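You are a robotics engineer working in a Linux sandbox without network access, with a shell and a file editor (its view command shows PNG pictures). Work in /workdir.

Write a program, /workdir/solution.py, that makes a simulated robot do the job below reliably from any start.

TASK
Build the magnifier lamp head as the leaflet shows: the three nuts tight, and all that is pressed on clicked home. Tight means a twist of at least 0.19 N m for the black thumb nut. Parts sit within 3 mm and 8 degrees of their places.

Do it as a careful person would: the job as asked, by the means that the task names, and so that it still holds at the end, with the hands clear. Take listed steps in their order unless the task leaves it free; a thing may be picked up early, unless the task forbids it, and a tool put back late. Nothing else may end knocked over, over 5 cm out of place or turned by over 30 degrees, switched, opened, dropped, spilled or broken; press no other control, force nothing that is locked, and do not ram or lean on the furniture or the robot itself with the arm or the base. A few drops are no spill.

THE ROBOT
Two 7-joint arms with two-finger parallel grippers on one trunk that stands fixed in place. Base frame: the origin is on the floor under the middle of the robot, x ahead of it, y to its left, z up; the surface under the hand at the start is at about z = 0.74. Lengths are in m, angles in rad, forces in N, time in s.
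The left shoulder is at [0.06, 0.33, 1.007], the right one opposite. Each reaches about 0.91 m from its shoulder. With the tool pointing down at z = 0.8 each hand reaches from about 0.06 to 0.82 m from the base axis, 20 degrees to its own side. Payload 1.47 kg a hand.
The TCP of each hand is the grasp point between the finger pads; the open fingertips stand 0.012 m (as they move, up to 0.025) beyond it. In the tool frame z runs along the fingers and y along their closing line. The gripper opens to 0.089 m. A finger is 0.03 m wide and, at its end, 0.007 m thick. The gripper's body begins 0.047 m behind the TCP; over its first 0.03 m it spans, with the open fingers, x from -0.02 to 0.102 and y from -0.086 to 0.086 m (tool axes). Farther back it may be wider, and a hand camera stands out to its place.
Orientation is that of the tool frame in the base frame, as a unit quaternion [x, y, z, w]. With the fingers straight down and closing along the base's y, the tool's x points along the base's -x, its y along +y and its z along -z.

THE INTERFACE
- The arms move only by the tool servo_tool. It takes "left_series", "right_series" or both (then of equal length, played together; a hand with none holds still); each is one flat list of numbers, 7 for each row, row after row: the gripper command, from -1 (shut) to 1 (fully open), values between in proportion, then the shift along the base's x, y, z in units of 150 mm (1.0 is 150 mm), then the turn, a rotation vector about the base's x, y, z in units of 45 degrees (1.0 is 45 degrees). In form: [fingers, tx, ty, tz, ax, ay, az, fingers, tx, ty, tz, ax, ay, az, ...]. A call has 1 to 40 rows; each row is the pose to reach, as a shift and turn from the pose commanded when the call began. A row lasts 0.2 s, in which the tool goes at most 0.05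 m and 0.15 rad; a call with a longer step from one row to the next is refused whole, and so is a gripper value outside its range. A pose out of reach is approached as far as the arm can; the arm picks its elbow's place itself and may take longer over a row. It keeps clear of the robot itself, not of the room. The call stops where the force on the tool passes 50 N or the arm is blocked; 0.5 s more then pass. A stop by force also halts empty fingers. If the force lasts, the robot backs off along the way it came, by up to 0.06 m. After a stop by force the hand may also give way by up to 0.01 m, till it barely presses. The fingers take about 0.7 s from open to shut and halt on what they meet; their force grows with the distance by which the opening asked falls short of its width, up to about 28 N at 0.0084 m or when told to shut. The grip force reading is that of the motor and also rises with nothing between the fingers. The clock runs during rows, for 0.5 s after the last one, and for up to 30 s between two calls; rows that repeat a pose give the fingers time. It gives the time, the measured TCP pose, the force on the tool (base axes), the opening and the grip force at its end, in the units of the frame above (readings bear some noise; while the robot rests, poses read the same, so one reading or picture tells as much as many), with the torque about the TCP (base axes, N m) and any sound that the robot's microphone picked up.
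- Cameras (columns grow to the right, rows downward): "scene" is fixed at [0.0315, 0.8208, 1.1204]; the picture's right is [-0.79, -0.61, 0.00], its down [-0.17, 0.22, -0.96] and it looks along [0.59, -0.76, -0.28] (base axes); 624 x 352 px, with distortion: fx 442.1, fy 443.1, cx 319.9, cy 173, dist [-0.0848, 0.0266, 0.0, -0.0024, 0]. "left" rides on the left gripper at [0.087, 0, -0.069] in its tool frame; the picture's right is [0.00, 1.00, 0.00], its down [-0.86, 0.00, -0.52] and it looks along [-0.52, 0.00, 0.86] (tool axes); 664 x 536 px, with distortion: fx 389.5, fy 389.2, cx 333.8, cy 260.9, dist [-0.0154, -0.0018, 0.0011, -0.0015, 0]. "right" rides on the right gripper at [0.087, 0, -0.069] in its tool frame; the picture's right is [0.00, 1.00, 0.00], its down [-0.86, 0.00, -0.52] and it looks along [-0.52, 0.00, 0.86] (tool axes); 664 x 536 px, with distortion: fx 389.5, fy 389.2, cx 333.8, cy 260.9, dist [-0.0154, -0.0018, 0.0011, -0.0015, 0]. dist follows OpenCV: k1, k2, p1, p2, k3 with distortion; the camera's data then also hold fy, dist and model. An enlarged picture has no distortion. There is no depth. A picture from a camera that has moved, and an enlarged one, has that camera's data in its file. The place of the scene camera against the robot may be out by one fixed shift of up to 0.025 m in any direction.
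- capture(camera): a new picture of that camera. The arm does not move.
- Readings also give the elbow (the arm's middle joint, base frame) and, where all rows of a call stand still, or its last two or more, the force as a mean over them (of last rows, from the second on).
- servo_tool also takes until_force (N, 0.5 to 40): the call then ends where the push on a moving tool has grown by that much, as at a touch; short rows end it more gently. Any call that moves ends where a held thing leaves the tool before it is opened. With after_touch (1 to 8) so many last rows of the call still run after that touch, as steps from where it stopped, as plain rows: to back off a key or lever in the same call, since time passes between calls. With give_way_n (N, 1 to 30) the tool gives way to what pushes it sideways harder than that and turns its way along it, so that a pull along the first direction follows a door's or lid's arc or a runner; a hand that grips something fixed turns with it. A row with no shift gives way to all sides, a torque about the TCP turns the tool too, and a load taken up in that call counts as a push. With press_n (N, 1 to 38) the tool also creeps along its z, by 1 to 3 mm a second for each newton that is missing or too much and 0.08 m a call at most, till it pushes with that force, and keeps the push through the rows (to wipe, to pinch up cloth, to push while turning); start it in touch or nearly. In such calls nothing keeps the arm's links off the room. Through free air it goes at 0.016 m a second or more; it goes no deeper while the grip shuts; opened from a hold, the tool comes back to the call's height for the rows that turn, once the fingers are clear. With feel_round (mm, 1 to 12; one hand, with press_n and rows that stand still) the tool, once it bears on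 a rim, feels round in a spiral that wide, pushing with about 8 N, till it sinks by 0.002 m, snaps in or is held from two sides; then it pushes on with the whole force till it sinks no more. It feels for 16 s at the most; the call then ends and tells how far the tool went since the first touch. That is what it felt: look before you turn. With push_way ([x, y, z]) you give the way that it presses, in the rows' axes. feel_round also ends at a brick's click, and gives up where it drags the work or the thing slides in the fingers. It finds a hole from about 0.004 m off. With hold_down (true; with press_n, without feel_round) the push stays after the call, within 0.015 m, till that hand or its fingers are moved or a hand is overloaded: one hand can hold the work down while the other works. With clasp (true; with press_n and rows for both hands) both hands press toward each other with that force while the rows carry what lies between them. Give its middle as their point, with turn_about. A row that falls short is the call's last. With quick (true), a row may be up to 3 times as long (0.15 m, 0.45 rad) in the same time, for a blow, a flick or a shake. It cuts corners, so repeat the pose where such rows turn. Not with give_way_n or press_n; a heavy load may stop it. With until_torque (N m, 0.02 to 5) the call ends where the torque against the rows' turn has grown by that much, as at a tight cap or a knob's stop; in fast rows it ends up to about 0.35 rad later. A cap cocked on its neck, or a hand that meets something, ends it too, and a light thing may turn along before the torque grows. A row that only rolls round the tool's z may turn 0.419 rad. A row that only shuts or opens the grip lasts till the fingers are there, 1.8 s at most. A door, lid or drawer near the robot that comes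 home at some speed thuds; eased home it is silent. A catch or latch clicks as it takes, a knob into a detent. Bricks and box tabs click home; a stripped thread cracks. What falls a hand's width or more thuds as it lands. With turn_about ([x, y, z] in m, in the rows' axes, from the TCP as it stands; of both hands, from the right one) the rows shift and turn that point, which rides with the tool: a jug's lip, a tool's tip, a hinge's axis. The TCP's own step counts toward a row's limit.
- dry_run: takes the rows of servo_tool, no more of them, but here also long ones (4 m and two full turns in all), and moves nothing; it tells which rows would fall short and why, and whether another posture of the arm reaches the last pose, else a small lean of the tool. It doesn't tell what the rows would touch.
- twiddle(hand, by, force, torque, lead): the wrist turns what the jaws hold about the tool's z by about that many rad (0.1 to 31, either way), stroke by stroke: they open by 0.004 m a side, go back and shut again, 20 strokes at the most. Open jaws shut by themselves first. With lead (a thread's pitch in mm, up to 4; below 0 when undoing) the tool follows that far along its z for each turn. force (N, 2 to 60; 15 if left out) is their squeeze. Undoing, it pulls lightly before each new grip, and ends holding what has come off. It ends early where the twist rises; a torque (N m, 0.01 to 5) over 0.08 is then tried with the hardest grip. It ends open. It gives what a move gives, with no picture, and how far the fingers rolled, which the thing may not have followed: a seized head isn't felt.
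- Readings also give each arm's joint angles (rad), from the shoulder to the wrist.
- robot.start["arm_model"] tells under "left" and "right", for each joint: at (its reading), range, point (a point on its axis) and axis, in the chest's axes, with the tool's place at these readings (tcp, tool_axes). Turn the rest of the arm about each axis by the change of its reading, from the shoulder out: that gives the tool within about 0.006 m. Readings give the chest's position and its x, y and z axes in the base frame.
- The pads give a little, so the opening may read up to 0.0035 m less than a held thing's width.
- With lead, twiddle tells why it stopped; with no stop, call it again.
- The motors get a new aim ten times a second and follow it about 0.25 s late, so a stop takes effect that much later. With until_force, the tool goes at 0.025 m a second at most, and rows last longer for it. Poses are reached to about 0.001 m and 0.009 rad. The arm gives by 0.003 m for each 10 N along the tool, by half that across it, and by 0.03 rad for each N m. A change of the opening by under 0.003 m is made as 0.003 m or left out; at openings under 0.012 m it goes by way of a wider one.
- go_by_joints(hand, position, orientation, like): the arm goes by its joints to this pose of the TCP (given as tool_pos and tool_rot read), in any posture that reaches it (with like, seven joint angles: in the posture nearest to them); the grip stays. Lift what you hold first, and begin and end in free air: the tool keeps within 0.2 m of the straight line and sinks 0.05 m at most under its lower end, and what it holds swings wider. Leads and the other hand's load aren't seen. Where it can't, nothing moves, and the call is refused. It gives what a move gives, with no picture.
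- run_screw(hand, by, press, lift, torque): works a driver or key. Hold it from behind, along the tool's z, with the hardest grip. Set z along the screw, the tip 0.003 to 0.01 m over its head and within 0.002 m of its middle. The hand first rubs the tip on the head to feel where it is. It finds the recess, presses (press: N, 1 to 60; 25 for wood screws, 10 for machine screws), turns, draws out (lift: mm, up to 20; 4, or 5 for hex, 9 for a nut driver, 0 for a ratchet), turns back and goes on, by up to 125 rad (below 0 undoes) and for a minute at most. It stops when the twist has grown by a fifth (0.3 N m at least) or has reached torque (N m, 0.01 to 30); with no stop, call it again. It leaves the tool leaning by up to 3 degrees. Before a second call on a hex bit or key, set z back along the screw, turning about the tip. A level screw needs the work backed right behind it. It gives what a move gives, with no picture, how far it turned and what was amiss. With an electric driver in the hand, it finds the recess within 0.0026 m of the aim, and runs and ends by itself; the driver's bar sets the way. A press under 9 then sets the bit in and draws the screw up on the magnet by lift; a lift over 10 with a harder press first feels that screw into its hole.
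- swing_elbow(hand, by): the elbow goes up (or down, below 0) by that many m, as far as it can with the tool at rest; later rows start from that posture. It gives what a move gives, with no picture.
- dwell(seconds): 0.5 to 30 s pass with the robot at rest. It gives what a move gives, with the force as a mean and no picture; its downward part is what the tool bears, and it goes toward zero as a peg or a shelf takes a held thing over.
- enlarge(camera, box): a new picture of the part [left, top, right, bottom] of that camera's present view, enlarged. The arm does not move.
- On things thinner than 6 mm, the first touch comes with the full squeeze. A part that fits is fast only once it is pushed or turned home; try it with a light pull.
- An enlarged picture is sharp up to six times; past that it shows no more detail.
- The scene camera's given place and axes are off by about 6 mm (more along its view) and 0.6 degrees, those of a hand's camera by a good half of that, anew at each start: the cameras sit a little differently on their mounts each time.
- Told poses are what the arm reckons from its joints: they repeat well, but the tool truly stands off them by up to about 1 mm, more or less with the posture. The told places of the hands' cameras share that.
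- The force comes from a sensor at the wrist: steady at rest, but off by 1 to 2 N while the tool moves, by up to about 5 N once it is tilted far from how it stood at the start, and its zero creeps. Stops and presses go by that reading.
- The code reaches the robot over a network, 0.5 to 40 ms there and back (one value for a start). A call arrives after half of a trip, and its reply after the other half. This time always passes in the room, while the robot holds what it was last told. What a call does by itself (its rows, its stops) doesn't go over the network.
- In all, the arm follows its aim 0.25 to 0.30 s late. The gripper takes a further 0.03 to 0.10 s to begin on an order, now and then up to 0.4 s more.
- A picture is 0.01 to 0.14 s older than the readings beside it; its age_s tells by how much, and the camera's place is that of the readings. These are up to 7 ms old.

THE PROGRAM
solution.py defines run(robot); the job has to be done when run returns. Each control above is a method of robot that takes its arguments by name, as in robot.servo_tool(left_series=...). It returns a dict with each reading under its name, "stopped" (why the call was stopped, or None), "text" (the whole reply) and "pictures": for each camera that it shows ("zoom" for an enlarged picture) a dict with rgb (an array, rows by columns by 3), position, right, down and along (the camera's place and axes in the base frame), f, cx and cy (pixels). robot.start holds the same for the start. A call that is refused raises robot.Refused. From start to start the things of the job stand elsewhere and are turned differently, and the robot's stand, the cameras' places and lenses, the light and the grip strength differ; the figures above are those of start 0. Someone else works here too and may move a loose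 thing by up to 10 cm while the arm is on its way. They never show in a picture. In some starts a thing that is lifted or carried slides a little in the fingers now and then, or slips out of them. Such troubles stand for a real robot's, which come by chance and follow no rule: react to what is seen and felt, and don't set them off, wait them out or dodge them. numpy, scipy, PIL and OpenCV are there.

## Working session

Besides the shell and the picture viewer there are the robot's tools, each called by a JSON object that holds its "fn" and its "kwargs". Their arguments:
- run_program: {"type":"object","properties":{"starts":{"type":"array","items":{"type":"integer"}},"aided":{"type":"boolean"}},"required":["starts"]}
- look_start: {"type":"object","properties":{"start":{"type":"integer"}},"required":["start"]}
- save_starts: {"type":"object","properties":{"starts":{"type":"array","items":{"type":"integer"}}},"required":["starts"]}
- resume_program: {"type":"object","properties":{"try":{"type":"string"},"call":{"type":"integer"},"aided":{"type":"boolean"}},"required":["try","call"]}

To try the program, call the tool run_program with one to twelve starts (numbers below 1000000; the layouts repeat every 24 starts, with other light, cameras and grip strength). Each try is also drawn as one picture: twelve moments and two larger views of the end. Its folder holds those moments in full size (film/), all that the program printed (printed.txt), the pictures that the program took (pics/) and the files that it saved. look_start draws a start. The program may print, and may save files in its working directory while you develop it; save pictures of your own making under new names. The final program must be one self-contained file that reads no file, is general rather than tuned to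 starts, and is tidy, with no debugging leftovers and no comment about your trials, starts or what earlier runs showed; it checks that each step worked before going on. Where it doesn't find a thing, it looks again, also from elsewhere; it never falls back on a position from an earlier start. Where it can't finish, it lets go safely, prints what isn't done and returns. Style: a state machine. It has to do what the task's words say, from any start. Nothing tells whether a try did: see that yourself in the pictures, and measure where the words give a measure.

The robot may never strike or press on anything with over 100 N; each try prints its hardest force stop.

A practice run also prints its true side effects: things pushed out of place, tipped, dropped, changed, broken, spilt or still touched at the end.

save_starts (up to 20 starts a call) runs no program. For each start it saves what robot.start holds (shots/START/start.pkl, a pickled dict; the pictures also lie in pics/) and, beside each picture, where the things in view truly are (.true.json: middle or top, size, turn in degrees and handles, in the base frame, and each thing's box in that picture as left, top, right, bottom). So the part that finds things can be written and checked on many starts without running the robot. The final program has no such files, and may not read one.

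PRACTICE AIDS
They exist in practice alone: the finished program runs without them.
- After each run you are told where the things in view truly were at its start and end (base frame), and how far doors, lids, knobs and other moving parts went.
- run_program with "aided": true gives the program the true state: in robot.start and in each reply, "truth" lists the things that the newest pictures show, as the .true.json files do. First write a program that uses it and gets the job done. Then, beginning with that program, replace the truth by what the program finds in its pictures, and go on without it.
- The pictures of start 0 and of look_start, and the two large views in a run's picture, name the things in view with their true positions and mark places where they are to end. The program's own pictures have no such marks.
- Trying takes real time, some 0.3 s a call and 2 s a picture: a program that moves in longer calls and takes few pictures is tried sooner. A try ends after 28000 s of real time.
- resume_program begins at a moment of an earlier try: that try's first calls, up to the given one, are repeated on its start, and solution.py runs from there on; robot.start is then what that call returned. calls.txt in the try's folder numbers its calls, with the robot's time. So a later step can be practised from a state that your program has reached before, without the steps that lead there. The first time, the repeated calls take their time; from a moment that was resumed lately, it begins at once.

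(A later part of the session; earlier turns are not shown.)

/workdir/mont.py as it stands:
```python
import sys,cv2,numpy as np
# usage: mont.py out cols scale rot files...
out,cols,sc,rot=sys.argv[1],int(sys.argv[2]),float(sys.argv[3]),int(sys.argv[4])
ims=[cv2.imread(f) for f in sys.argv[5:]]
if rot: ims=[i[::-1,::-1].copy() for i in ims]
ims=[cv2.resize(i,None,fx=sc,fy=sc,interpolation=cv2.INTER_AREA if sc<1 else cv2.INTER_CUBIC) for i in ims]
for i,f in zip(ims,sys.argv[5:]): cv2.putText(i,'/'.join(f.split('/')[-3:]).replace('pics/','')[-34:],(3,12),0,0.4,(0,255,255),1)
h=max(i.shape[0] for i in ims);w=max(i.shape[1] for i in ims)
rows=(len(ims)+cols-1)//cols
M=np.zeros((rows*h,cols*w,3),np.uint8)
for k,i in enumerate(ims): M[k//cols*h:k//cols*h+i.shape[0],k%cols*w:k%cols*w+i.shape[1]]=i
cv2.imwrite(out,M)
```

{"fn": "run_program", "kwargs": {"starts": [0], "aided": true}}

```text
start 0: the program ran to its end; ended at 247 s after 144 calls; force stops 1, the hardest at 50 N; side effects: none; picture: runs/012_start0/film.png
truly, at the start (base frame, m): cushion ring middle [0.712, -0.314, 0.754], turned -44.0 degrees; magnifier lens middle [0.526, -0.309, 0.757], turned 35.0 degrees; clamp ring middle [0.741, -0.133, 0.756], turned -90.0 degrees; black thumb nut middle [0.473, 0.191, 0.752], turned 92.0 degrees; black thumb nut middle [0.467, -0.019, 0.747], turned 45.0 degrees; black thumb nut middle [0.567, -0.191, 0.757], turned -98.0 degrees; yellow bulb unit middle [0.539, 0.197, 0.759], turned -90.0 degrees; yellow bulb unit middle [0.626, 0.469, 0.749], turned -40.0 degrees; yellow bulb unit middle [0.502, 0.287, 0.759], turned 111.0 degrees; purple bulb unit middle [0.489, 0.345, 0.759], turned -44.0 degrees; purple bulb unit middle [0.509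, 0.425, 0.759], turned 92.0 degrees; purple bulb unit middle [0.552, 0.475, 0.749], turned -154.0 degrees; lamp driver middle [0.612, -0.116, 0.76], turned 119.0 degrees; red plug-in fuse middle [0.669, -0.23, 0.755], turned -161.0 degrees; neck hood middle [0.769, 0.137, 0.768], turned -90.0 degrees; dimmer knob middle [0.769, -0.021, 0.758], turned -90.0 degrees
truly, at the end (base frame, m): cushion ring middle [0.712, -0.314, 0.754], turned -44.0 degrees; magnifier lens middle [0.526, -0.309, 0.757], turned 35.0 degrees; clamp ring middle [0.742, -0.133, 0.756], turned -90.0 degrees; black thumb nut middle [0.473, 0.191, 0.752], turned 92.0 degrees; black thumb nut middle [0.467, -0.019, 0.747], turned 45.0 degrees; black thumb nut middle [0.567, -0.191, 0.757], turned -98.0 degrees; yellow bulb unit middle [0.601, 0.139, 0.767], turned -91.0 degrees; yellow bulb unit middle [0.626, 0.469, 0.749], turned -40.0 degrees; yellow bulb unit middle [0.502, 0.287, 0.759], turned 111.0 degrees; purple bulb unit middle [0.49, 0.345, 0.759], turned -44.0 degrees; purple bulb unit middle [0.509, 0.425, 0.759], turned 92.0 degrees; purple bulb unit middle [0.552, 0.475, 0.749], turned -154.0 degrees; lamp driver middle [0.73, 0.053, 0.769], turned 89.0 degrees; red plug-in fuse middle [0.67, -0.23, 0.755], turned -161.0 degrees; neck hood middle [0.745, 0.145, 0.768], turned -88.0 degrees; diffuser ring middle [0.616, 0.059, 0.788], turned 178.0 degrees
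21, 0.758], -90.0, 0)] stops so far: 1, the hardest at 50 N
p20 [0.7289 0.0566 0.8074] [-11.5  -2.3  20. ] 0.0 [([0.77, -0.021, 0.758], -90.0, 0)] stops so far: 1, the hardest at 50 N
p26 [0.7289 0.0566 0.8074] [-15.   -4.5  25.5] 0.0 [([0.77, -0.021, 0.758], -90.0, 0)] stops so far: 1, the hardest at 50 N
p32 [0.729  0.0567 0.8073] [-19.6  -7.3  32.8] 0.0 [([0.77, -0.021, 0.758], -90.0, 0)] stops so far: 1, the hardest at 50 N
unl [0.7293 0.0568 0.8074] [-7.9  0.3 14.2] 0.0 [([0.77, -0.021, 0.758], -90.0, 0)] stops so far: 1, the hardest at 50 N
left [0.73   0.0523 0.8342] [-0.4  0.4 -0.4] 0.03 [([0.77, -0.021, 0.758], -90.0, 0)] stops so far: 1, the hardest at 50 N
diff [0.6076 0.3119 0.8263] [ 0.3 -0.1 -0.2] 0.004 [] stops so far: 1, the hardest at 50 N
above [0.5334 0.0573 0.8191] [ 0.4 -0.2 -0.3] 0.004 [] stops so far: 1, the hardest at 50 N
touch [0.5339 0.0564 0.8135] [ 0.7 -0.2  0.5] 0.004 [] stops so far: 1, the hardest at 50 N | st 6 (left hand): t
feel [0.536  0.056  0.8104] [-2.5  1.5  8.9] 0.004 [] the left tool went since the first touch: [0.0016, -0.0001, -0.0027] |
p14 [0.5363 0.0555 0.8099] [-3.9  1.7 12.8] 0.0043 [] stops so far: 1, the hardest at 50 N
p20 [0.5377 0.0541 0.8062] [-3.3  1.2 16. ] 0.0053 [] stops so far: 1, the hardest at 50 N
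p26 [0.5406 0.0546 0.8034] [-3.3  3.6 25.7] 0.0056 [] stops so far: 1, the hardest at 50 N
p32 [0.5406 0.0546 0.8033] [-6.2  5.1 31.2] 0.0056 [] stops so far: 1, the hardest at 50 N
unl [0.5407 0.0547 0.8039] [ 7.3 -1.9  5.2] 0.0056 [] stops so far: 1, the hardest at 50 N
left [0.5359 0.0555 0.84  ] [ 0.2 -0.2  0.3] 0.018 [] stops so far: 1, the hardest at 50 N
in hole [0.5888 0.0571 0.7783] [ 0.3 -0.4  0.4] 0.0 [([0.604, 0.138, 0.767], -91.0, 0)] stops so far: 1, the hardest at 50 N
drag [0.5832 0.0566 0.7788] [ 0.1 -0.1  0.3] 0.0 [([0.604, 0.138, 0.767], -91.0, 0)] stops so far: 1, the hardest at 50 N
drag [0.5787 0.057  0.7785] [ 0.3 -0.4  0.4] 0.0 [([0.604, 0.138, 0.767], -91.0, 0)] stops so far: 1, the hardest at 50 N
drag [0.5731 0.0566 0.7786] [ 1.  -0.6  0.5] 0.0 [([0.604, 0.138, 0.767], -91.0, 0)] stops so far: 1, the hardest at 50 N
drag [0.5704 0.0574 0.7796] [ 5.9 -0.9 -0.3] 0.0 [([0.602, 0.139, 0.767], -91.0, 0)] stops so far: 1, the hardest at 50 N
drag [0.5672 0.0573 0.7823] [ 6.1 -0.7  3.8] 0.0 [([0.601, 0.139, 0.767], -91.0, 0)] stops so far: 1, the hardest at 50 N
end [0.5727 0.0568 0.8784] [ 0.3 -0.3  0.9] 0.0 [([0.601, 0.139, 0.767], -91.0, 0)] stops so far: 1, the hardest at 50 N
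```

```bash
cd /workdir; R=$(ls -d runs/* | tail -1); head -c -2800 $R/printed.txt; Z=($(ls $R/pics/*zoom.png)); python3 mont.py /tmp/a.png 3 0.7 1 ${Z[@]}
```

```text
above [0.6065 0.1344 0.8035] [-0.3  0.  -0.1] 0.018 [([0.607, 0.14, 0.778], -90.0, 0)] 
touch [0.6064 0.1337 0.7987] [0.1 0.3 0.1] 0.018 [([0.606, 0.139, 0.773], -90.0, 0)] st 5 (left hand): the force on the tool changed by as much
feel [0.6035 0.136  0.7923] [ 1.  -0.4 -0.1] 0.018 [([0.604, 0.142, 0.767], -89.0, 1)] the left tool went since the first touch: [-0.0033, 0.0013, -0.0048] |
p14 [0.6043 0.136  0.792 ] [-6.3  1.5 15.4] 0.018 [([0.604, 0.141, 0.767], -89.0, 0)] 
p20 [0.6044 0.136  0.7919] [-9.4  2.5 20.7] 0.018 [([0.604, 0.141, 0.767], -89.0, 0)] 
p26 [0.6044 0.1359 0.7919] [-12.5   3.5  26. ] 0.018 [([0.605, 0.141, 0.767], -89.0, 0)] 
p32 [0.6047 0.1354 0.79  ] [-14.9   4.4  31.2] 0.018 [([0.605, 0.141, 0.767], -89.0, 0)] 
unl [0.6046 0.1355 0.7902] [ 0.4 -1.4  4.6] 0.018 [([0.605, 0.141, 0.767], -89.0, 0)] 
left [0.6034 0.136  0.8272] [ 0.2 -0.2  0. ] 0.0236 [([0.605, 0.141, 0.767], -89.0, 0)] 
above [0.7206 0.057  0.8032] [-0.3  0.4 -0.5] 0.0319 [([0.737, 0.057, 0.777], 90.0, 0)] 
touch [0.7202 0.058  0.7976] [-1.3  1.7 -0.6] 0.0319 [([0.736, 0.058, 0.772], 90.0, 0)] st 5 (right hand): the force on the tool changed by as muc
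feel [0.7153 0.0536 0.795 ] [5.5 2.9 7.2] 0.0319 [([0.732, 0.053, 0.77], 88.0, 2)] the right tool went since the first touch: [-0.0047, -0.0044, -0.0002]
p14 [0.7155 0.0535 0.7948] [ 1.7  0.9 13.4] 0.0319 [([0.732, 0.053, 0.77], 88.0, 1)] 
p20 [0.7154 0.0535 0.7948] [-2.6 -1.9 20.5] 0.0319 [([0.732, 0.053, 0.77], 88.0, 1)] 
p26 [0.7154 0.0535 0.7947] [-5.9 -4.1 25.4] 0.0319 [([0.732, 0.053, 0.769], 88.0, 1)] 
p32 [0.7155 0.0536 0.7947] [-9.7 -6.7 31.4] 0.0319 [([0.732, 0.053, 0.769], 88.0, 1)] 
unl [0.7155 0.0537 0.7948] [ 1.7  1.  13.4] 0.0319 [([0.732, 0.053, 0.77], 88.0, 1)] 
left [0.7094 0.0526 0.8188] [-0.3  0.2  0.2] 0.04 [([0.733, 0.053, 0.77], 88.0, 0)] 
above [0.7358 0.0573 0.8208] [-0.2 -0.2  0.4] 0.0 [([0.745, 0.145, 0.768], -88.0, 0)] stops so far: 1, the hardest at 50 N
touch [0.7366 0.0567 0.8084] [-0.2 -0.5  1.1] 0.0 [([0.745, 0.145, 0.768], -88.0, 0)] stops so far: 1, the hardest at 50 N | st 10 (left hand): 
feel [0.7375 0.0568 0.8082] [1.1 2.5 8.4] 0.0 [([0.745, 0.145, 0.768], -88.0, 0)] the left tool went since the first touch: [0.0008, 0.0, 0.0] | stops s
p14 [0.7376 0.0567 0.8081] [-0.5  3.3 13.7] 0.0 [([0.745, 0.145, 0.768], -88.0, 0)] stops so far: 1, the hardest at 50 N
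p20 [0.7384 0.0565 0.8076] [-4.3  5.1 19.8] 0.0 [([0.745, 0.145, 0.768], -88.0, 0)] stops so far: 1, the hardest at 50 N
p26 [0.7381 0.0568 0.8069] [-8.6  7.  25.8] 0.0 [([0.745, 0.145, 0.768], -88.0, 0)] heard: snap | stops so far: 1, the hardest at 50 N
p32 [0.7382 0.0568 0.8068] [-12.7   8.7  32.2] 0.0 [([0.745, 0.145, 0.768], -88.0, 0)] stops so far: 1, the hardest at 50 N
unl [0.738  0.0567 0.8071] [-0.8  3.6 13. ] 0.0 [([0.745, 0.145, 0.768], -88.0, 0)] stops so far: 1, the hardest at 50 N
left [0.7341 0.0555 0.834 ] [ 0.2 -0.3  0.6] 0.0595 [([0.745, 0.145, 0.768], -88.0, 0)] stops so far: 1, the hardest at 50 N
above [0.7281 0.0566 0.8338] [-0.4  0.4 -0.2] 0.0 [([0.77, -0.021, 0.758], -90.0, 0)] stops so far: 1, the hardest at 50 N
touch [0.728  0.0567 0.8086] [-0.7  0.2 
```

View /tmp/a.png

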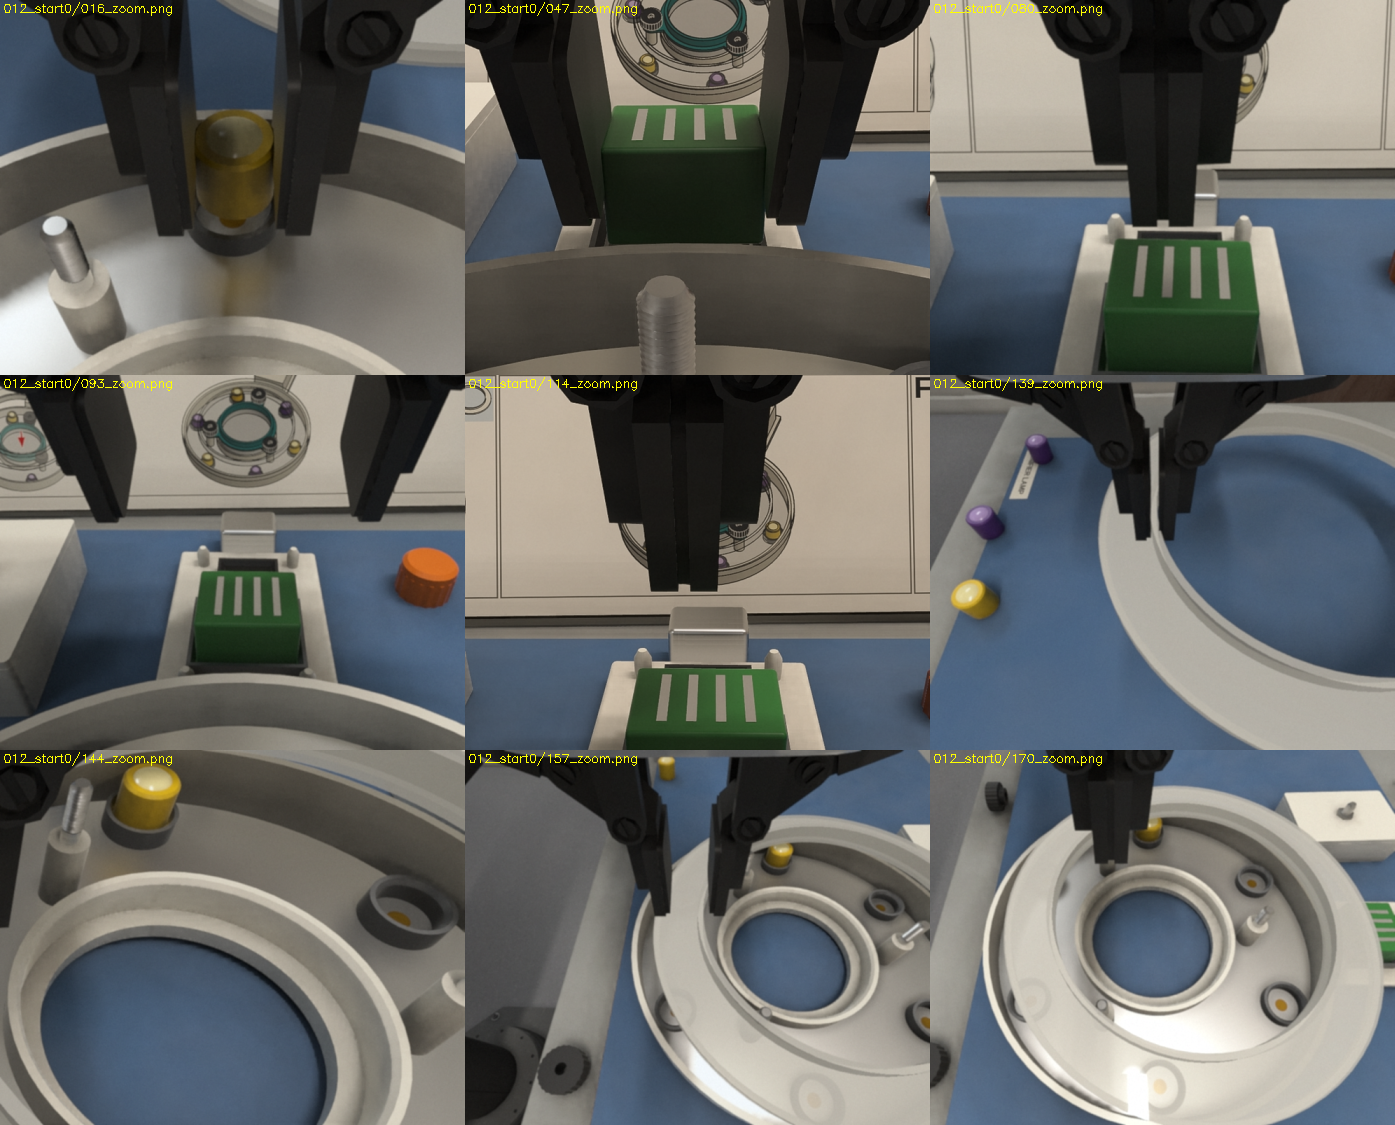

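```bash
cd /workdir && ls && ls dev runs shots && cat lib1.py && cat dev/geo.py && cat mont.py
```

```text
dev
lib0.py
lib1.py
mont.py
pics
runs
shots
solution.py
start0
dev:
cal0.npy
geo.py
m1.py
m2.py
m3.py
m4.py
m5.py

runs:
002_start0
003_start0
004_start0
006_start0
007_start0
008_start0
009_start0
010_start0
011_start0
012_start0

shots:
0
1
10
11
12
13
14
15
16
17
18
19
2
24
25
3
4
5
6
7
8
9
import numpy as np, cv2
from scipy.spatial.transform import Rotation as Rot
np.set_printoptions(precision=4,suppress=True,linewidth=170)
DOWN=Rot.from_quat([0,1,0,0])
def ori(yaw=0,pitch=0):
    return Rot.from_euler('z',yaw,degrees=True)*Rot.from_euler('y',-pitch,degrees=True)*DOWN
def tipz(gap): return 0.012+np.sqrt(0.055**2-(gap/2-0.00895)**2)-0.04204
CAM=np.array([0.087,0,-0.069]); ALONG=np.array([-0.517,0,0.856])
class Hd:
    def __init__(s,robot,S,h):
        s.r=robot; s.S=S; s.h=h; s.g=1; s.yaw=0
    def upd(s,r): s.S.update(r); s.text=r['text']; return r
    @property
    def pos(s): return np.array(s.S[s.h+'_tool_pos'])
    @property
    def rot(s): return Rot.from_quat(s.S[s.h+'_tool_rot'])
    @property
    def F(s): return np.array(s.S[s.h+'_contact_force'])
    @property
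    def gap(s): return s.S[s.h+'_finger_gap']
    def extra(s): return ' | '.join(l for l in s.text.split('\n') if not l.startswith(('left_','right_','chest','time_s','left joints','right joints')))
    def say(s,t): print(t,'pos',s.pos,'F',s.F,'T',s.S[s.h+'_torque'],'gap',s.gap,'gf',s.S[s.h+'_grasp_force'],'t',s.S['time_s'],s.extra())
    def rel(s,d,rv=(0,0,0),step=0.04,astep=0.14,hold=0,**kw):
        d=np.array(d,float);rv=np.array(rv,float)
        n=int(max(1,np.ceil(np.linalg.norm(d)/step),np.ceil(np.linalg.norm(rv)/astep)))
        rows=[]
        for i in list(range(1,n+1))+[n]*hold: rows+=[s.g]+list(d*i/n/0.15)+list(rv*i/n/(np.pi/4))
        return s.upd(s.r.servo_tool(**{s.h+'_series':[float(x) for x in rows]},**kw))
    def move(s,p,R=None,**kw):
        return s.rel(np.array(p)-s.pos,np.zeros(3) if R is None else (R*s.rot.inv()).as_rotvec(),**kw)
    def settle(s,p,R,tol=0.0004):
        for i in range(5):
            s.move(p,R)
            if np.linalg.norm((s.pos-p)[:2])<tol: break
    def grip(s,gap,hold=0):
        s.g=float(np.clip(gap/0.0444-1,-1,1)); return s.rel([0,0,0],hold=hold)
    def travel(s,p,R,z=0.86):
        if s.pos[2]<z-0.005: s.move([*s.pos[:2],z])
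        s.move([p[0],p[1],max(z,p[2])],R)
        if p[2]<z: s.move(p,R)
    def zoom(s,P,rad):
        R=s.rot; d=R.inv().apply(np.array(P)-s.pos)-CAM; z=d@ALONG
        u=np.array([333.8+389.5*d[1]/z,260.9+389.5*(d@[-0.856,0,-0.517])/z]); r=389.5*rad/z; w=r*664/536
        box=[max(0,u[0]-w),max(0,u[1]-r),min(664,u[0]+w),min(536,u[1]+r)]
        r=s.r.enlarge(camera=s.h,box=[int(round(x)) for x in box]); s.S['truth']=r.get('truth'); return r
    def truth(s,name):
        r=s.r.capture(camera='scene')
        print('   TRUTH',[(t['name'][:9],t['centre'],t['yaw'],t['tilt']) for t in r['truth'] if name in t['name']])
def hands(robot):
    S=dict(robot.start); return Hd(robot,S,'left'),Hd(robot,S,'right')
import numpy as np, cv2, json
from scipy.spatial.transform import Rotation as Rot
from scipy.optimize import least_squares
class V:
        j=json.load(open(path[:-4]+'.json')); s.j=j; s.path=path
        s.rgb=cv2.imread(path)[...,::-1].copy()
        s.img=cv2.GaussianBlur(np.sqrt(s.rgb.astype(np.float32)+4),(0,0),0.8)
        M=np.array([j['right'],j['down'],j['along']]).T
        s.R0=Rot.from_matrix(M).as_matrix(); s.p0=np.array(j['position']); s.f=j['f']; s.c=np.array([j['cx'],j['cy']])
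        s.set(np.zeros(6))
    def set(s,d,e=np.zeros(3)):
        s.R=s.R0@Rot.from_rotvec(d[3:]).as_matrix(); s.p=s.p0+s.R0@d[:3]+e
    def proj(s,P):
        q=(np.asarray(P)-s.p)@s.R; return q[...,:2]/q[...,2:]*s.f+s.c
    def ray(s,uv):
        uv=np.asarray(uv,float); d=np.concatenate([(uv-s.c)/s.f,np.ones(uv.shape[:-1]+(1,))],-1)@s.R.T; return d
    def hit(s,uv,z):
        d=s.ray(uv); return s.p+d*((z-s.p[2])/d[...,2:])
def edges(v,P,T,w):
    uv=v.proj(P); t=v.proj(P+T*1e-4)-uv; t/=np.linalg.norm(t,axis=1)[:,None]+1e-12; n=np.c_[t[:,1],-t[:,0]]
    k=np.arange(-w-1,w+2)
    S=0
    for a in(-1.5,0,1.5):
        X=(uv[:,None]+n[:,None]*k[None,:,None]+t[:,None]*a).astype(np.float32)
        S=S+cv2.remap(v.img,X[...,0],X[...,1],cv2.INTER_LINEAR,borderMode=cv2.BORDER_REPLICATE)/3
    G=np.linalg.norm(S[:,2:]-S[:,:-2],axis=2)
    Gm=G[:,1:-1]*(G[:,1:-1]>=G[:,:-2])*(G[:,1:-1]>=G[:,2:])*np.exp(-0.5*(k[2:-2]/(0.6*w))**2)
    i=Gm.argmax(1)+1; r=np.arange(len(P)); a,b,c=G[r,i-1],G[r,i],G[r,i+1]
    off=k[1:-1][i]+0.5*(a-c)/np.minimum(a-2*b+c,-1e-6)
    ok=(Gm.max(1)>0.25)&(uv>3).all(1)&(uv[:,0]<v.rgb.shape[1]-3)&(uv[:,1]<v.rgb.shape[0]-3)
    return uv+n*off[:,None],n,ok
def circ(c,r,n=60,a0=0,a1=360):
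    a=np.radians(np.linspace(a0,a1,n,endpoint=False)); return np.array(c)+r*np.c_[np.cos(a),np.sin(a),0*a],np.c_[-np.sin(a),np.cos(a),0*a]
def seg(a,b,n=10,m=0.1):
    a=np.array(a,float);b=np.array(b,float); t=np.linspace(m,1-m,n)[:,None]; return a+(b-a)*t,np.tile((b-a)/np.linalg.norm(b-a),(n,1))
def rect(x0,x1,y0,y1,z,n=8):
    C=[(x0,y0,z),(x1,y0,z),(x1,y1,z),(x0,y1,z)]; return [seg(C[i],C[(i+1)%4],n) for i in range(4)]
def cat(L): return np.concatenate([l[0] for l in L]),np.concatenate([l[1] for l in L])
def draw(v,P,sc=1.5,col=(0,0,255),im=None):
    if im is None: im=cv2.resize(v.rgb[...,::-1],None,fx=sc,fy=sc,interpolation=cv2.INTER_CUBIC)
    for u in (v.proj(P)+0.5)*sc-0.5:
        if abs(u).max()<1e4: cv2.circle(im,(int(u[0]*16),int(u[1]*16)),16,col,-1,cv2.LINE_AA,4)
    return im
def grid(ims,cols):
    while len(ims)%cols: ims=ims+[ims[0]*0]
    return np.vstack([np.hstack(ims[i:i+cols]) for i in range(0,len(ims),cols)])
import sys,cv2,numpy as np
# usage: mont.py out cols scale rot files...
out,cols,sc,rot=sys.argv[1],int(sys.argv[2]),float(sys.argv[3]),int(sys.argv[4])
ims=[cv2.imread(f) for f in sys.argv[5:]]
if rot: ims=[i[::-1,::-1].copy() for i in ims]
ims=[cv2.resize(i,None,fx=sc,fy=sc,interpolation=cv2.INTER_AREA if sc<1 else cv2.INTER_CUBIC) for i in ims]
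for i,f in zip(ims,sys.argv[5:]): cv2.putText(i,'/'.join(f.split('/')[-3:]).replace('pics/','')[-34:],(3,12),0,0.4,(0,255,255),1)
h=max(i.shape[0] for i in ims);w=max(i.shape[1] for i in ims)
rows=(len(ims)+cols-1)//cols
M=np.zeros((rows*h,cols*w,3),np.uint8)
for k,i in enumerate(ims): M[k//cols*h:k//cols*h+i.shape[0],k%cols*w:k%cols*w+i.shape[1]]=i
cv2.imwrite(out,M)
```

```bash
cd /workdir && cat dev/m1.py && cat solution.py | tail -80 && cat shots/0/pics/000_left.true.json | head -60
```

```text
from geo import *
import glob
vs=[V(f) for f in sorted(glob.glob('../runs/006_start0/pics/*zoom.png'))]
# orange dots
def dots(v):
    a=v.rgb.astype(float); s=(a[...,0]-a[...,2])/(a[...,0]+a[...,2]+20); m=(s>0.3)&(a[...,1]>0.55*a[...,0])
    n,l,st,c=cv2.connectedComponentsWithStats(m.astype(np.uint8)); return [c[i] for i in range(1,n) if 40<st[i,4]<400]
obs=[]
for k,v in enumerate(vs[:5]):
    for u in dots(v):
        P=v.hit(u,0.755)-[0.6,0.05,0]; r=np.hypot(*P[:2]); a=np.degrees(np.arctan2(P[1],P[0]))
        if abs(r-0.087)<0.01: obs.append((k,u,np.radians(round((a-30)/60)*60+30)))
print(len(obs))
def res(x):
    out=[]
    for k,v in enumerate(vs[:5]): v.set(x[5:11],x[11+3*k:14+3*k])
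    for k,u,a in obs: out+=list(vs[k].proj([x[0]+x[3]*np.cos(a+x[4]),x[1]+x[3]*np.sin(a+x[4]),x[2]])-u)
    return np.r_[out,x[5:8]/0.003*0.3,x[8:11]/0.006*0.3,x[11:]/0.0005*0.3]
s=least_squares(res,np.r_[0.6,0.05,0.755,0.087,0,np.zeros(21)],x_scale=1e-3,loss='soft_l1',f_scale=0.4)
np.set_printoptions(precision=2,suppress=True,linewidth=150)
print(s.x*1000); print(res(s.x)[:2*len(obs)])
np.save('cal0.npy',s.x)
    def rot(s): return Rot.from_quat(s.S[s.h+'_tool_rot'])
    @property
    def F(s): return np.array(s.S[s.h+'_contact_force'])
    @property
    def gap(s): return s.S[s.h+'_finger_gap']
    def extra(s): return ' | '.join(l for l in s.text.split('\n') if not l.startswith(('left_','right_','chest','time_s','left joints','right joints')))
    def say(s,t): print(t,'pos',s.pos,'F',s.F,'T',s.S[s.h+'_torque'],'gap',s.gap,'gf',s.S[s.h+'_grasp_force'],'t',s.S['time_s'],s.extra())
    def rel(s,d,rv=(0,0,0),step=0.04,astep=0.14,hold=0,**kw):
        d=np.array(d,float);rv=np.array(rv,float)
        n=int(max(1,np.ceil(np.linalg.norm(d)/step),np.ceil(np.linalg.norm(rv)/astep)))
        rows=[]
        for i in list(range(1,n+1))+[n]*hold: rows+=[s.g]+list(d*i/n/0.15)+list(rv*i/n/(np.pi/4))
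        return s.upd(s.r.servo_tool(**{s.h+'_series':[float(x) for x in rows]},**kw))
    def move(s,p,R=None,**kw):
        return s.rel(np.array(p)-s.pos,np.zeros(3) if R is None else (R*s.rot.inv()).as_rotvec(),**kw)
    def settle(s,p,R,tol=0.0004):
        for i in range(5):
            s.move(p,R)
            if np.linalg.norm((s.pos-p)[:2])<tol: break
    def grip(s,gap,hold=0):
        s.g=float(np.clip(gap/0.0444-1,-1,1)); return s.rel([0,0,0],hold=hold)
    def travel(s,p,R,z=0.86):
        if s.pos[2]<z-0.005: s.move([*s.pos[:2],z])
        s.move([p[0],p[1],max(z,p[2])],R)
        if p[2]<z: s.move(p,R)
    def zoom(s,P,rad):
        R=s.rot; d=R.inv().apply(np.array(P)-s.pos)-CAM; z=d@ALONG
        u=np.array([333.8+389.5*d[1]/z,260.9+389.5*(d@[-0.856,0,-0.517])/z]); r=389.5*rad/z; w=r*664/536
        box=[max(0,u[0]-w),max(0,u[1]-r),min(664,u[0]+w),min(536,u[1]+r)]
        r=s.r.enlarge(camera=s.h,box=[int(round(x)) for x in box]); s.S['truth']=r.get('truth'); return r
    def truth(s,name):
        r=s.r.capture(camera='scene')
        print('   TRUTH',[(t['name'][:9],t['centre'],t['yaw'],t['tilt']) for t in r['truth'] if name in t['name']])
def hands(robot):
    S=dict(robot.start); return Hd(robot,S,'left'),Hd(robot,S,'right')
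H=np.array([0.6061,0.0570,0.75])
def U(a): return np.array([np.cos(np.radians(a)),np.sin(np.radians(a)),0])
def tr(a,n): return [(t['centre'],t['yaw'],t['tilt']) for t in a.S['truth'] if n in t['name'] and np.linalg.norm(np.array(t['centre'])-a.pos)<0.15]
def say(a,t,n): print(t,a.pos,a.F,a.gap,tr(a,n),a.extra()[:70].replace('stopped in row','st'))
def pick(a,p,R,open_,depth=0.02):
    a.grip(open_); a.travel(p+[0,0,depth],R); a.settle(p+[0,0,depth],R,0.0005); a.rel([0,0,-depth],until_force=4); a.grip(0); a.rel([0,0,0.04])
def put(a,q,R,n,fs,look,open_):
    a.travel(q,R); a.settle(q,R,0.0005); a.zoom(look,0.04); say(a,'above',n)
    a.rel([0,0,-0.025],step=0.002,until_force=3); say(a,'touch',n)
    a.rel([0,0,0],hold=2,press_n=8,feel_round=3,push_way=[0,0,-1]); say(a,'feel',n)
    for f in fs:
        if 'click' in a.text: break
        a.rel([0,0,0],hold=3,press_n=f,push_way=[0,0,-1]); say(a,f'p{f}',n)
    a.move(a.pos); a.rel([0,0,0.0033*a.F[2]/10*1.5]);say(a,'unl',n); a.grip(open_); a.rel([0,0,0.04]); say(a,'left',n)
def run(robot):
    a,r=hands(robot)
    r.move([0.45,-0.3,0.95],ori(-30))
    R=ori(90); p=np.array([0.539,0.197-0.0055,0.7595+0.025]); pick(a,p,R,0.034)
    q=H+U(90)*(0.0827-0.0055); q[2]=p[2]+0.0145+0.004
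    put(a,q,R,'yellow',(14,20,26,32),q-[0,0,0.03],0.024)
    R=ori(0,20); tip=R.apply([0,0,tipz(0.049)])
    a.travel([0.6,0.2,0.9],ori(10,20))
    # driver by the right hand
    R=ori(29,25); tip=R.apply([0,0,tipz(0.032)]); p=np.array([0.612,-0.116,0.764])-tip-U(29)*0.006; pick(r,p,R,0.05)
    R=ori(0,25); q=H+[0.131-0.006,0,0.014+0.0133+0.004]-R.apply([0,0,tipz(0.032)]); a.move([0.45,0.35,0.95],ori(30))
    put(r,q,R,'driver',(14,20,26,32),H+[0.131,0,0.02],0.04)
    r.travel([0.45,-0.3,0.95],ori(-30))
    R=ori(0,20); p=np.array([0.769-0.005,0.137,0.766])-R.apply([0,0,tipz(0.049)]); pick(a,p,R,0.07,0.04)
    q=p+[0.6061+0.1427-0.769,0.057-0.137,0.008+0.026]
    put(a,q,R,'hood',(14,20,26,32),H+[0.14,0,0.04],0.06)
    a.zoom(H+[0.14,0,0.03],0.06)
    a.travel([0.55,0.3,0.9],ori(30))
    R=ori(0,30); p=np.array([0.769-0.008,-0.021,0.763])-R.apply([0,0,tipz(0.021)]); pick(r,p,R,0.04)
    q=p+[0.6061+0.1427-0.769,0.057+0.021,0.008+0.037+0.004]
    put(r,q,R,'knob',(14,20,26,32),H+[0.1427,0,0.05],0.03)
    r.travel([0.45,-0.3,0.95],ori(-30))
    R=ori(90); p=np.r_[np.array([0.6804-0.0728,0.312]),0.7605+0.0247]; pick(a,p,R,0.024); a.zoom([0.68,0.312,0.80],0.12); say(a,'diff','diff')
    q=H+U(180)*0.0728; q[2]=p[2]+0.028+0.006
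    put(a,q,R,'diff',(14,20,26,32),H+[0,0,0.04],0.018)
    a.zoom(H+[0,0,0.03],0.12)
    # drag test
    a.grip(0); a.travel(H+[-0.018,0,0.0244+0.004],ori(90)); say(a,'in hole','yellow')
    for k in range(5):
        a.rel([-0.005,0,0],hold=2,step=0.0025); say(a,'drag','yellow')
    a.rel([0.01,0,0]); a.rel([0,0,0.1]); a.zoom(H,0.12); say(a,'end','')
{"time_s": 0.0, "things": [{"name": "cushion ring", "centre": [0.712, -0.314, 0.754], "size": [0.09, 0.09, 0.009], "yaw": -44.0, "tilt": 0, "foot_top_z": [0.75, 0.759]}, {"name": "magnifier lens", "centre": [0.526, -0.309, 0.757], "size": [0.09, 0.09, 0.015], "yaw": 35.0, "tilt": 0, "foot_top_z": [0.75, 0.765]}, {"name": "clamp ring", "centre": [0.741, -0.133, 0.756], "size": [0.123, 0.118, 0.013], "yaw": -90.0, "tilt": 0, "foot_top_z": [0.75, 0.763], "box": [19, 368, 119, 428]}, {"name": "black thumb nut", "centre": [0.473, 0.191, 0.752], "size": [0.025, 0.024, 0.014], "yaw": 92.0, "tilt": 90, "foot_top_z": [0.736, 0.767], "box": [324, 191, 351, 214]}, {"name": "black thumb nut", "centre": [0.467, -0.019, 0.747], "size": [0.025, 0.024, 0.014], "yaw": 45.0, "tilt": 0, "foot_top_z": [0.74, 0.754], "box": [90, 182, 124, 212]}, {"name": "black thumb nut", "centre": [0.567, -0.191, 0.757], "size": [0.025, 0.024, 0.014], "yaw": -98.0, "tilt": 0, "foot_top_z": [0.75, 0.764]}, {"name": "yellow bulb unit", "centre": [0.539, 0.197, 0.759], "size": [0.018, 0.018, 0.018], "yaw": -90.0, "tilt": 0, "foot_top_z": [0.75, 0.768], "box": [335, 257, 354, 281]}, {"name": "yellow bulb unit", "centre": [0.626, 0.469, 0.749], "size": [0.018, 0.018, 0.018], "yaw": -40.0, "tilt": 0, "foot_top_z": [0.74, 0.758], "box": [572, 318, 595, 339]}, {"name": "yellow bulb unit", "centre": [0.502, 0.287, 0.759], "size": [0.018, 0.018, 0.018], "yaw": 111.0, "tilt":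 0, "foot_top_z": [0.75, 0.768], "box": [429, 223, 453, 248]}, {"name": "purple bulb unit", "centre": [0.489, 0.345, 0.759], "size": [0.018, 0.018, 0.018], "yaw": -44.0, "tilt": 0, "foot_top_z": [0.75, 0.768], "box": [492, 210, 518, 235]}, {"name": "purple bulb unit", "centre": [0.509, 0.425, 0.759], "size": [0.018, 0.018, 0.018], "yaw": 92.0, "tilt": 0, "foot_top_z": [0.75, 0.768], "box": [569, 229, 597, 254]}, {"name": "purple bulb unit", "centre": [0.552, 0.475, 0.749], "size": [0.018, 0.018, 0.018], "yaw": -154.0, "tilt": 0, "foot_top_z": [0.74, 0.758], "box": [598, 263, 626, 285]}, {"name": "lamp driver", "centre": [0.612, -0.116, 0.76], "size": [0.032, 0.026, 0.021], "yaw": 119.0, "tilt": 0, "foot_top_z": [0.75, 0.771], "box": [27, 309, 76, 348]}, {"name": "red plug-in fuse", "centre": [0.669, -0.23, 0.755], "size": [0.018, 0.01, 0.019], "yaw": -161.0, "tilt": 90, "foot_top_z": [0.75, 0.76]}, {"name": "neck hood", "centre": [0.769, 0.137, 0.768], "size": [0.049, 0.075, 0.037], "yaw": -90.0, "tilt": 0, "foot_top_z": [0.75, 0.787], "box": [272, 395, 314, 450]}, {"name": "dimmer knob", "centre": [0.769, -0.021, 0.758], "size": [0.022, 0.021, 0.016], "yaw": -90.0, "tilt": 0, "foot_top_z": [0.75, 0.765]}]}
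```

View /workdir/start0/pics/000_left.png

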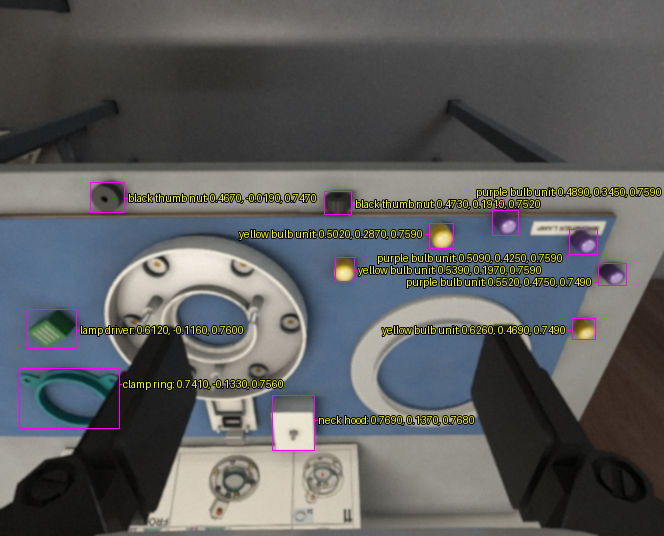

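```bash
cd /workdir && ls runs/007_start0/pics | head -80; ls runs/006_start0/pics; python3 mont.py /tmp/a.png 4 0.7 1 $(ls runs/007_start0/pics/*zoom.png | head -16)
```

```text
000_left.json
000_left.png
000_right.json
000_right.png
000_scene.json
000_scene.png
013_zoom.json
013_zoom.png
016_zoom.json
016_zoom.png
020_zoom.json
020_zoom.png
025_zoom.json
025_zoom.png
030_zoom.json
030_zoom.png
034_zoom.json
034_zoom.png
038_zoom.json
038_zoom.png
042_zoom.json
042_zoom.png
047_zoom.json
047_zoom.png
053_zoom.json
053_zoom.png
058_zoom.json
058_zoom.png
063_zoom.json
063_zoom.png
067_zoom.json
067_zoom.png
072_zoom.json
072_zoom.png
077_zoom.json
077_zoom.png
082_zoom.json
082_zoom.png
086_zoom.json
086_zoom.png
091_zoom.json
091_zoom.png
097_zoom.json
097_zoom.png
098_zoom.json
098_zoom.png
101_zoom.json
101_zoom.png
102_right.json
102_right.png
104_zoom.json
104_zoom.png
105_zoom.json
105_zoom.png
107_zoom.json
107_zoom.png
000_left.json
000_left.png
000_right.json
000_right.png
000_scene.json
000_scene.png
003_zoom.json
003_zoom.png
006_zoom.json
006_zoom.png
008_zoom.json
008_zoom.png
010_zoom.json
010_zoom.png
013_zoom.json
013_zoom.png
015_zoom.json
015_zoom.png
```

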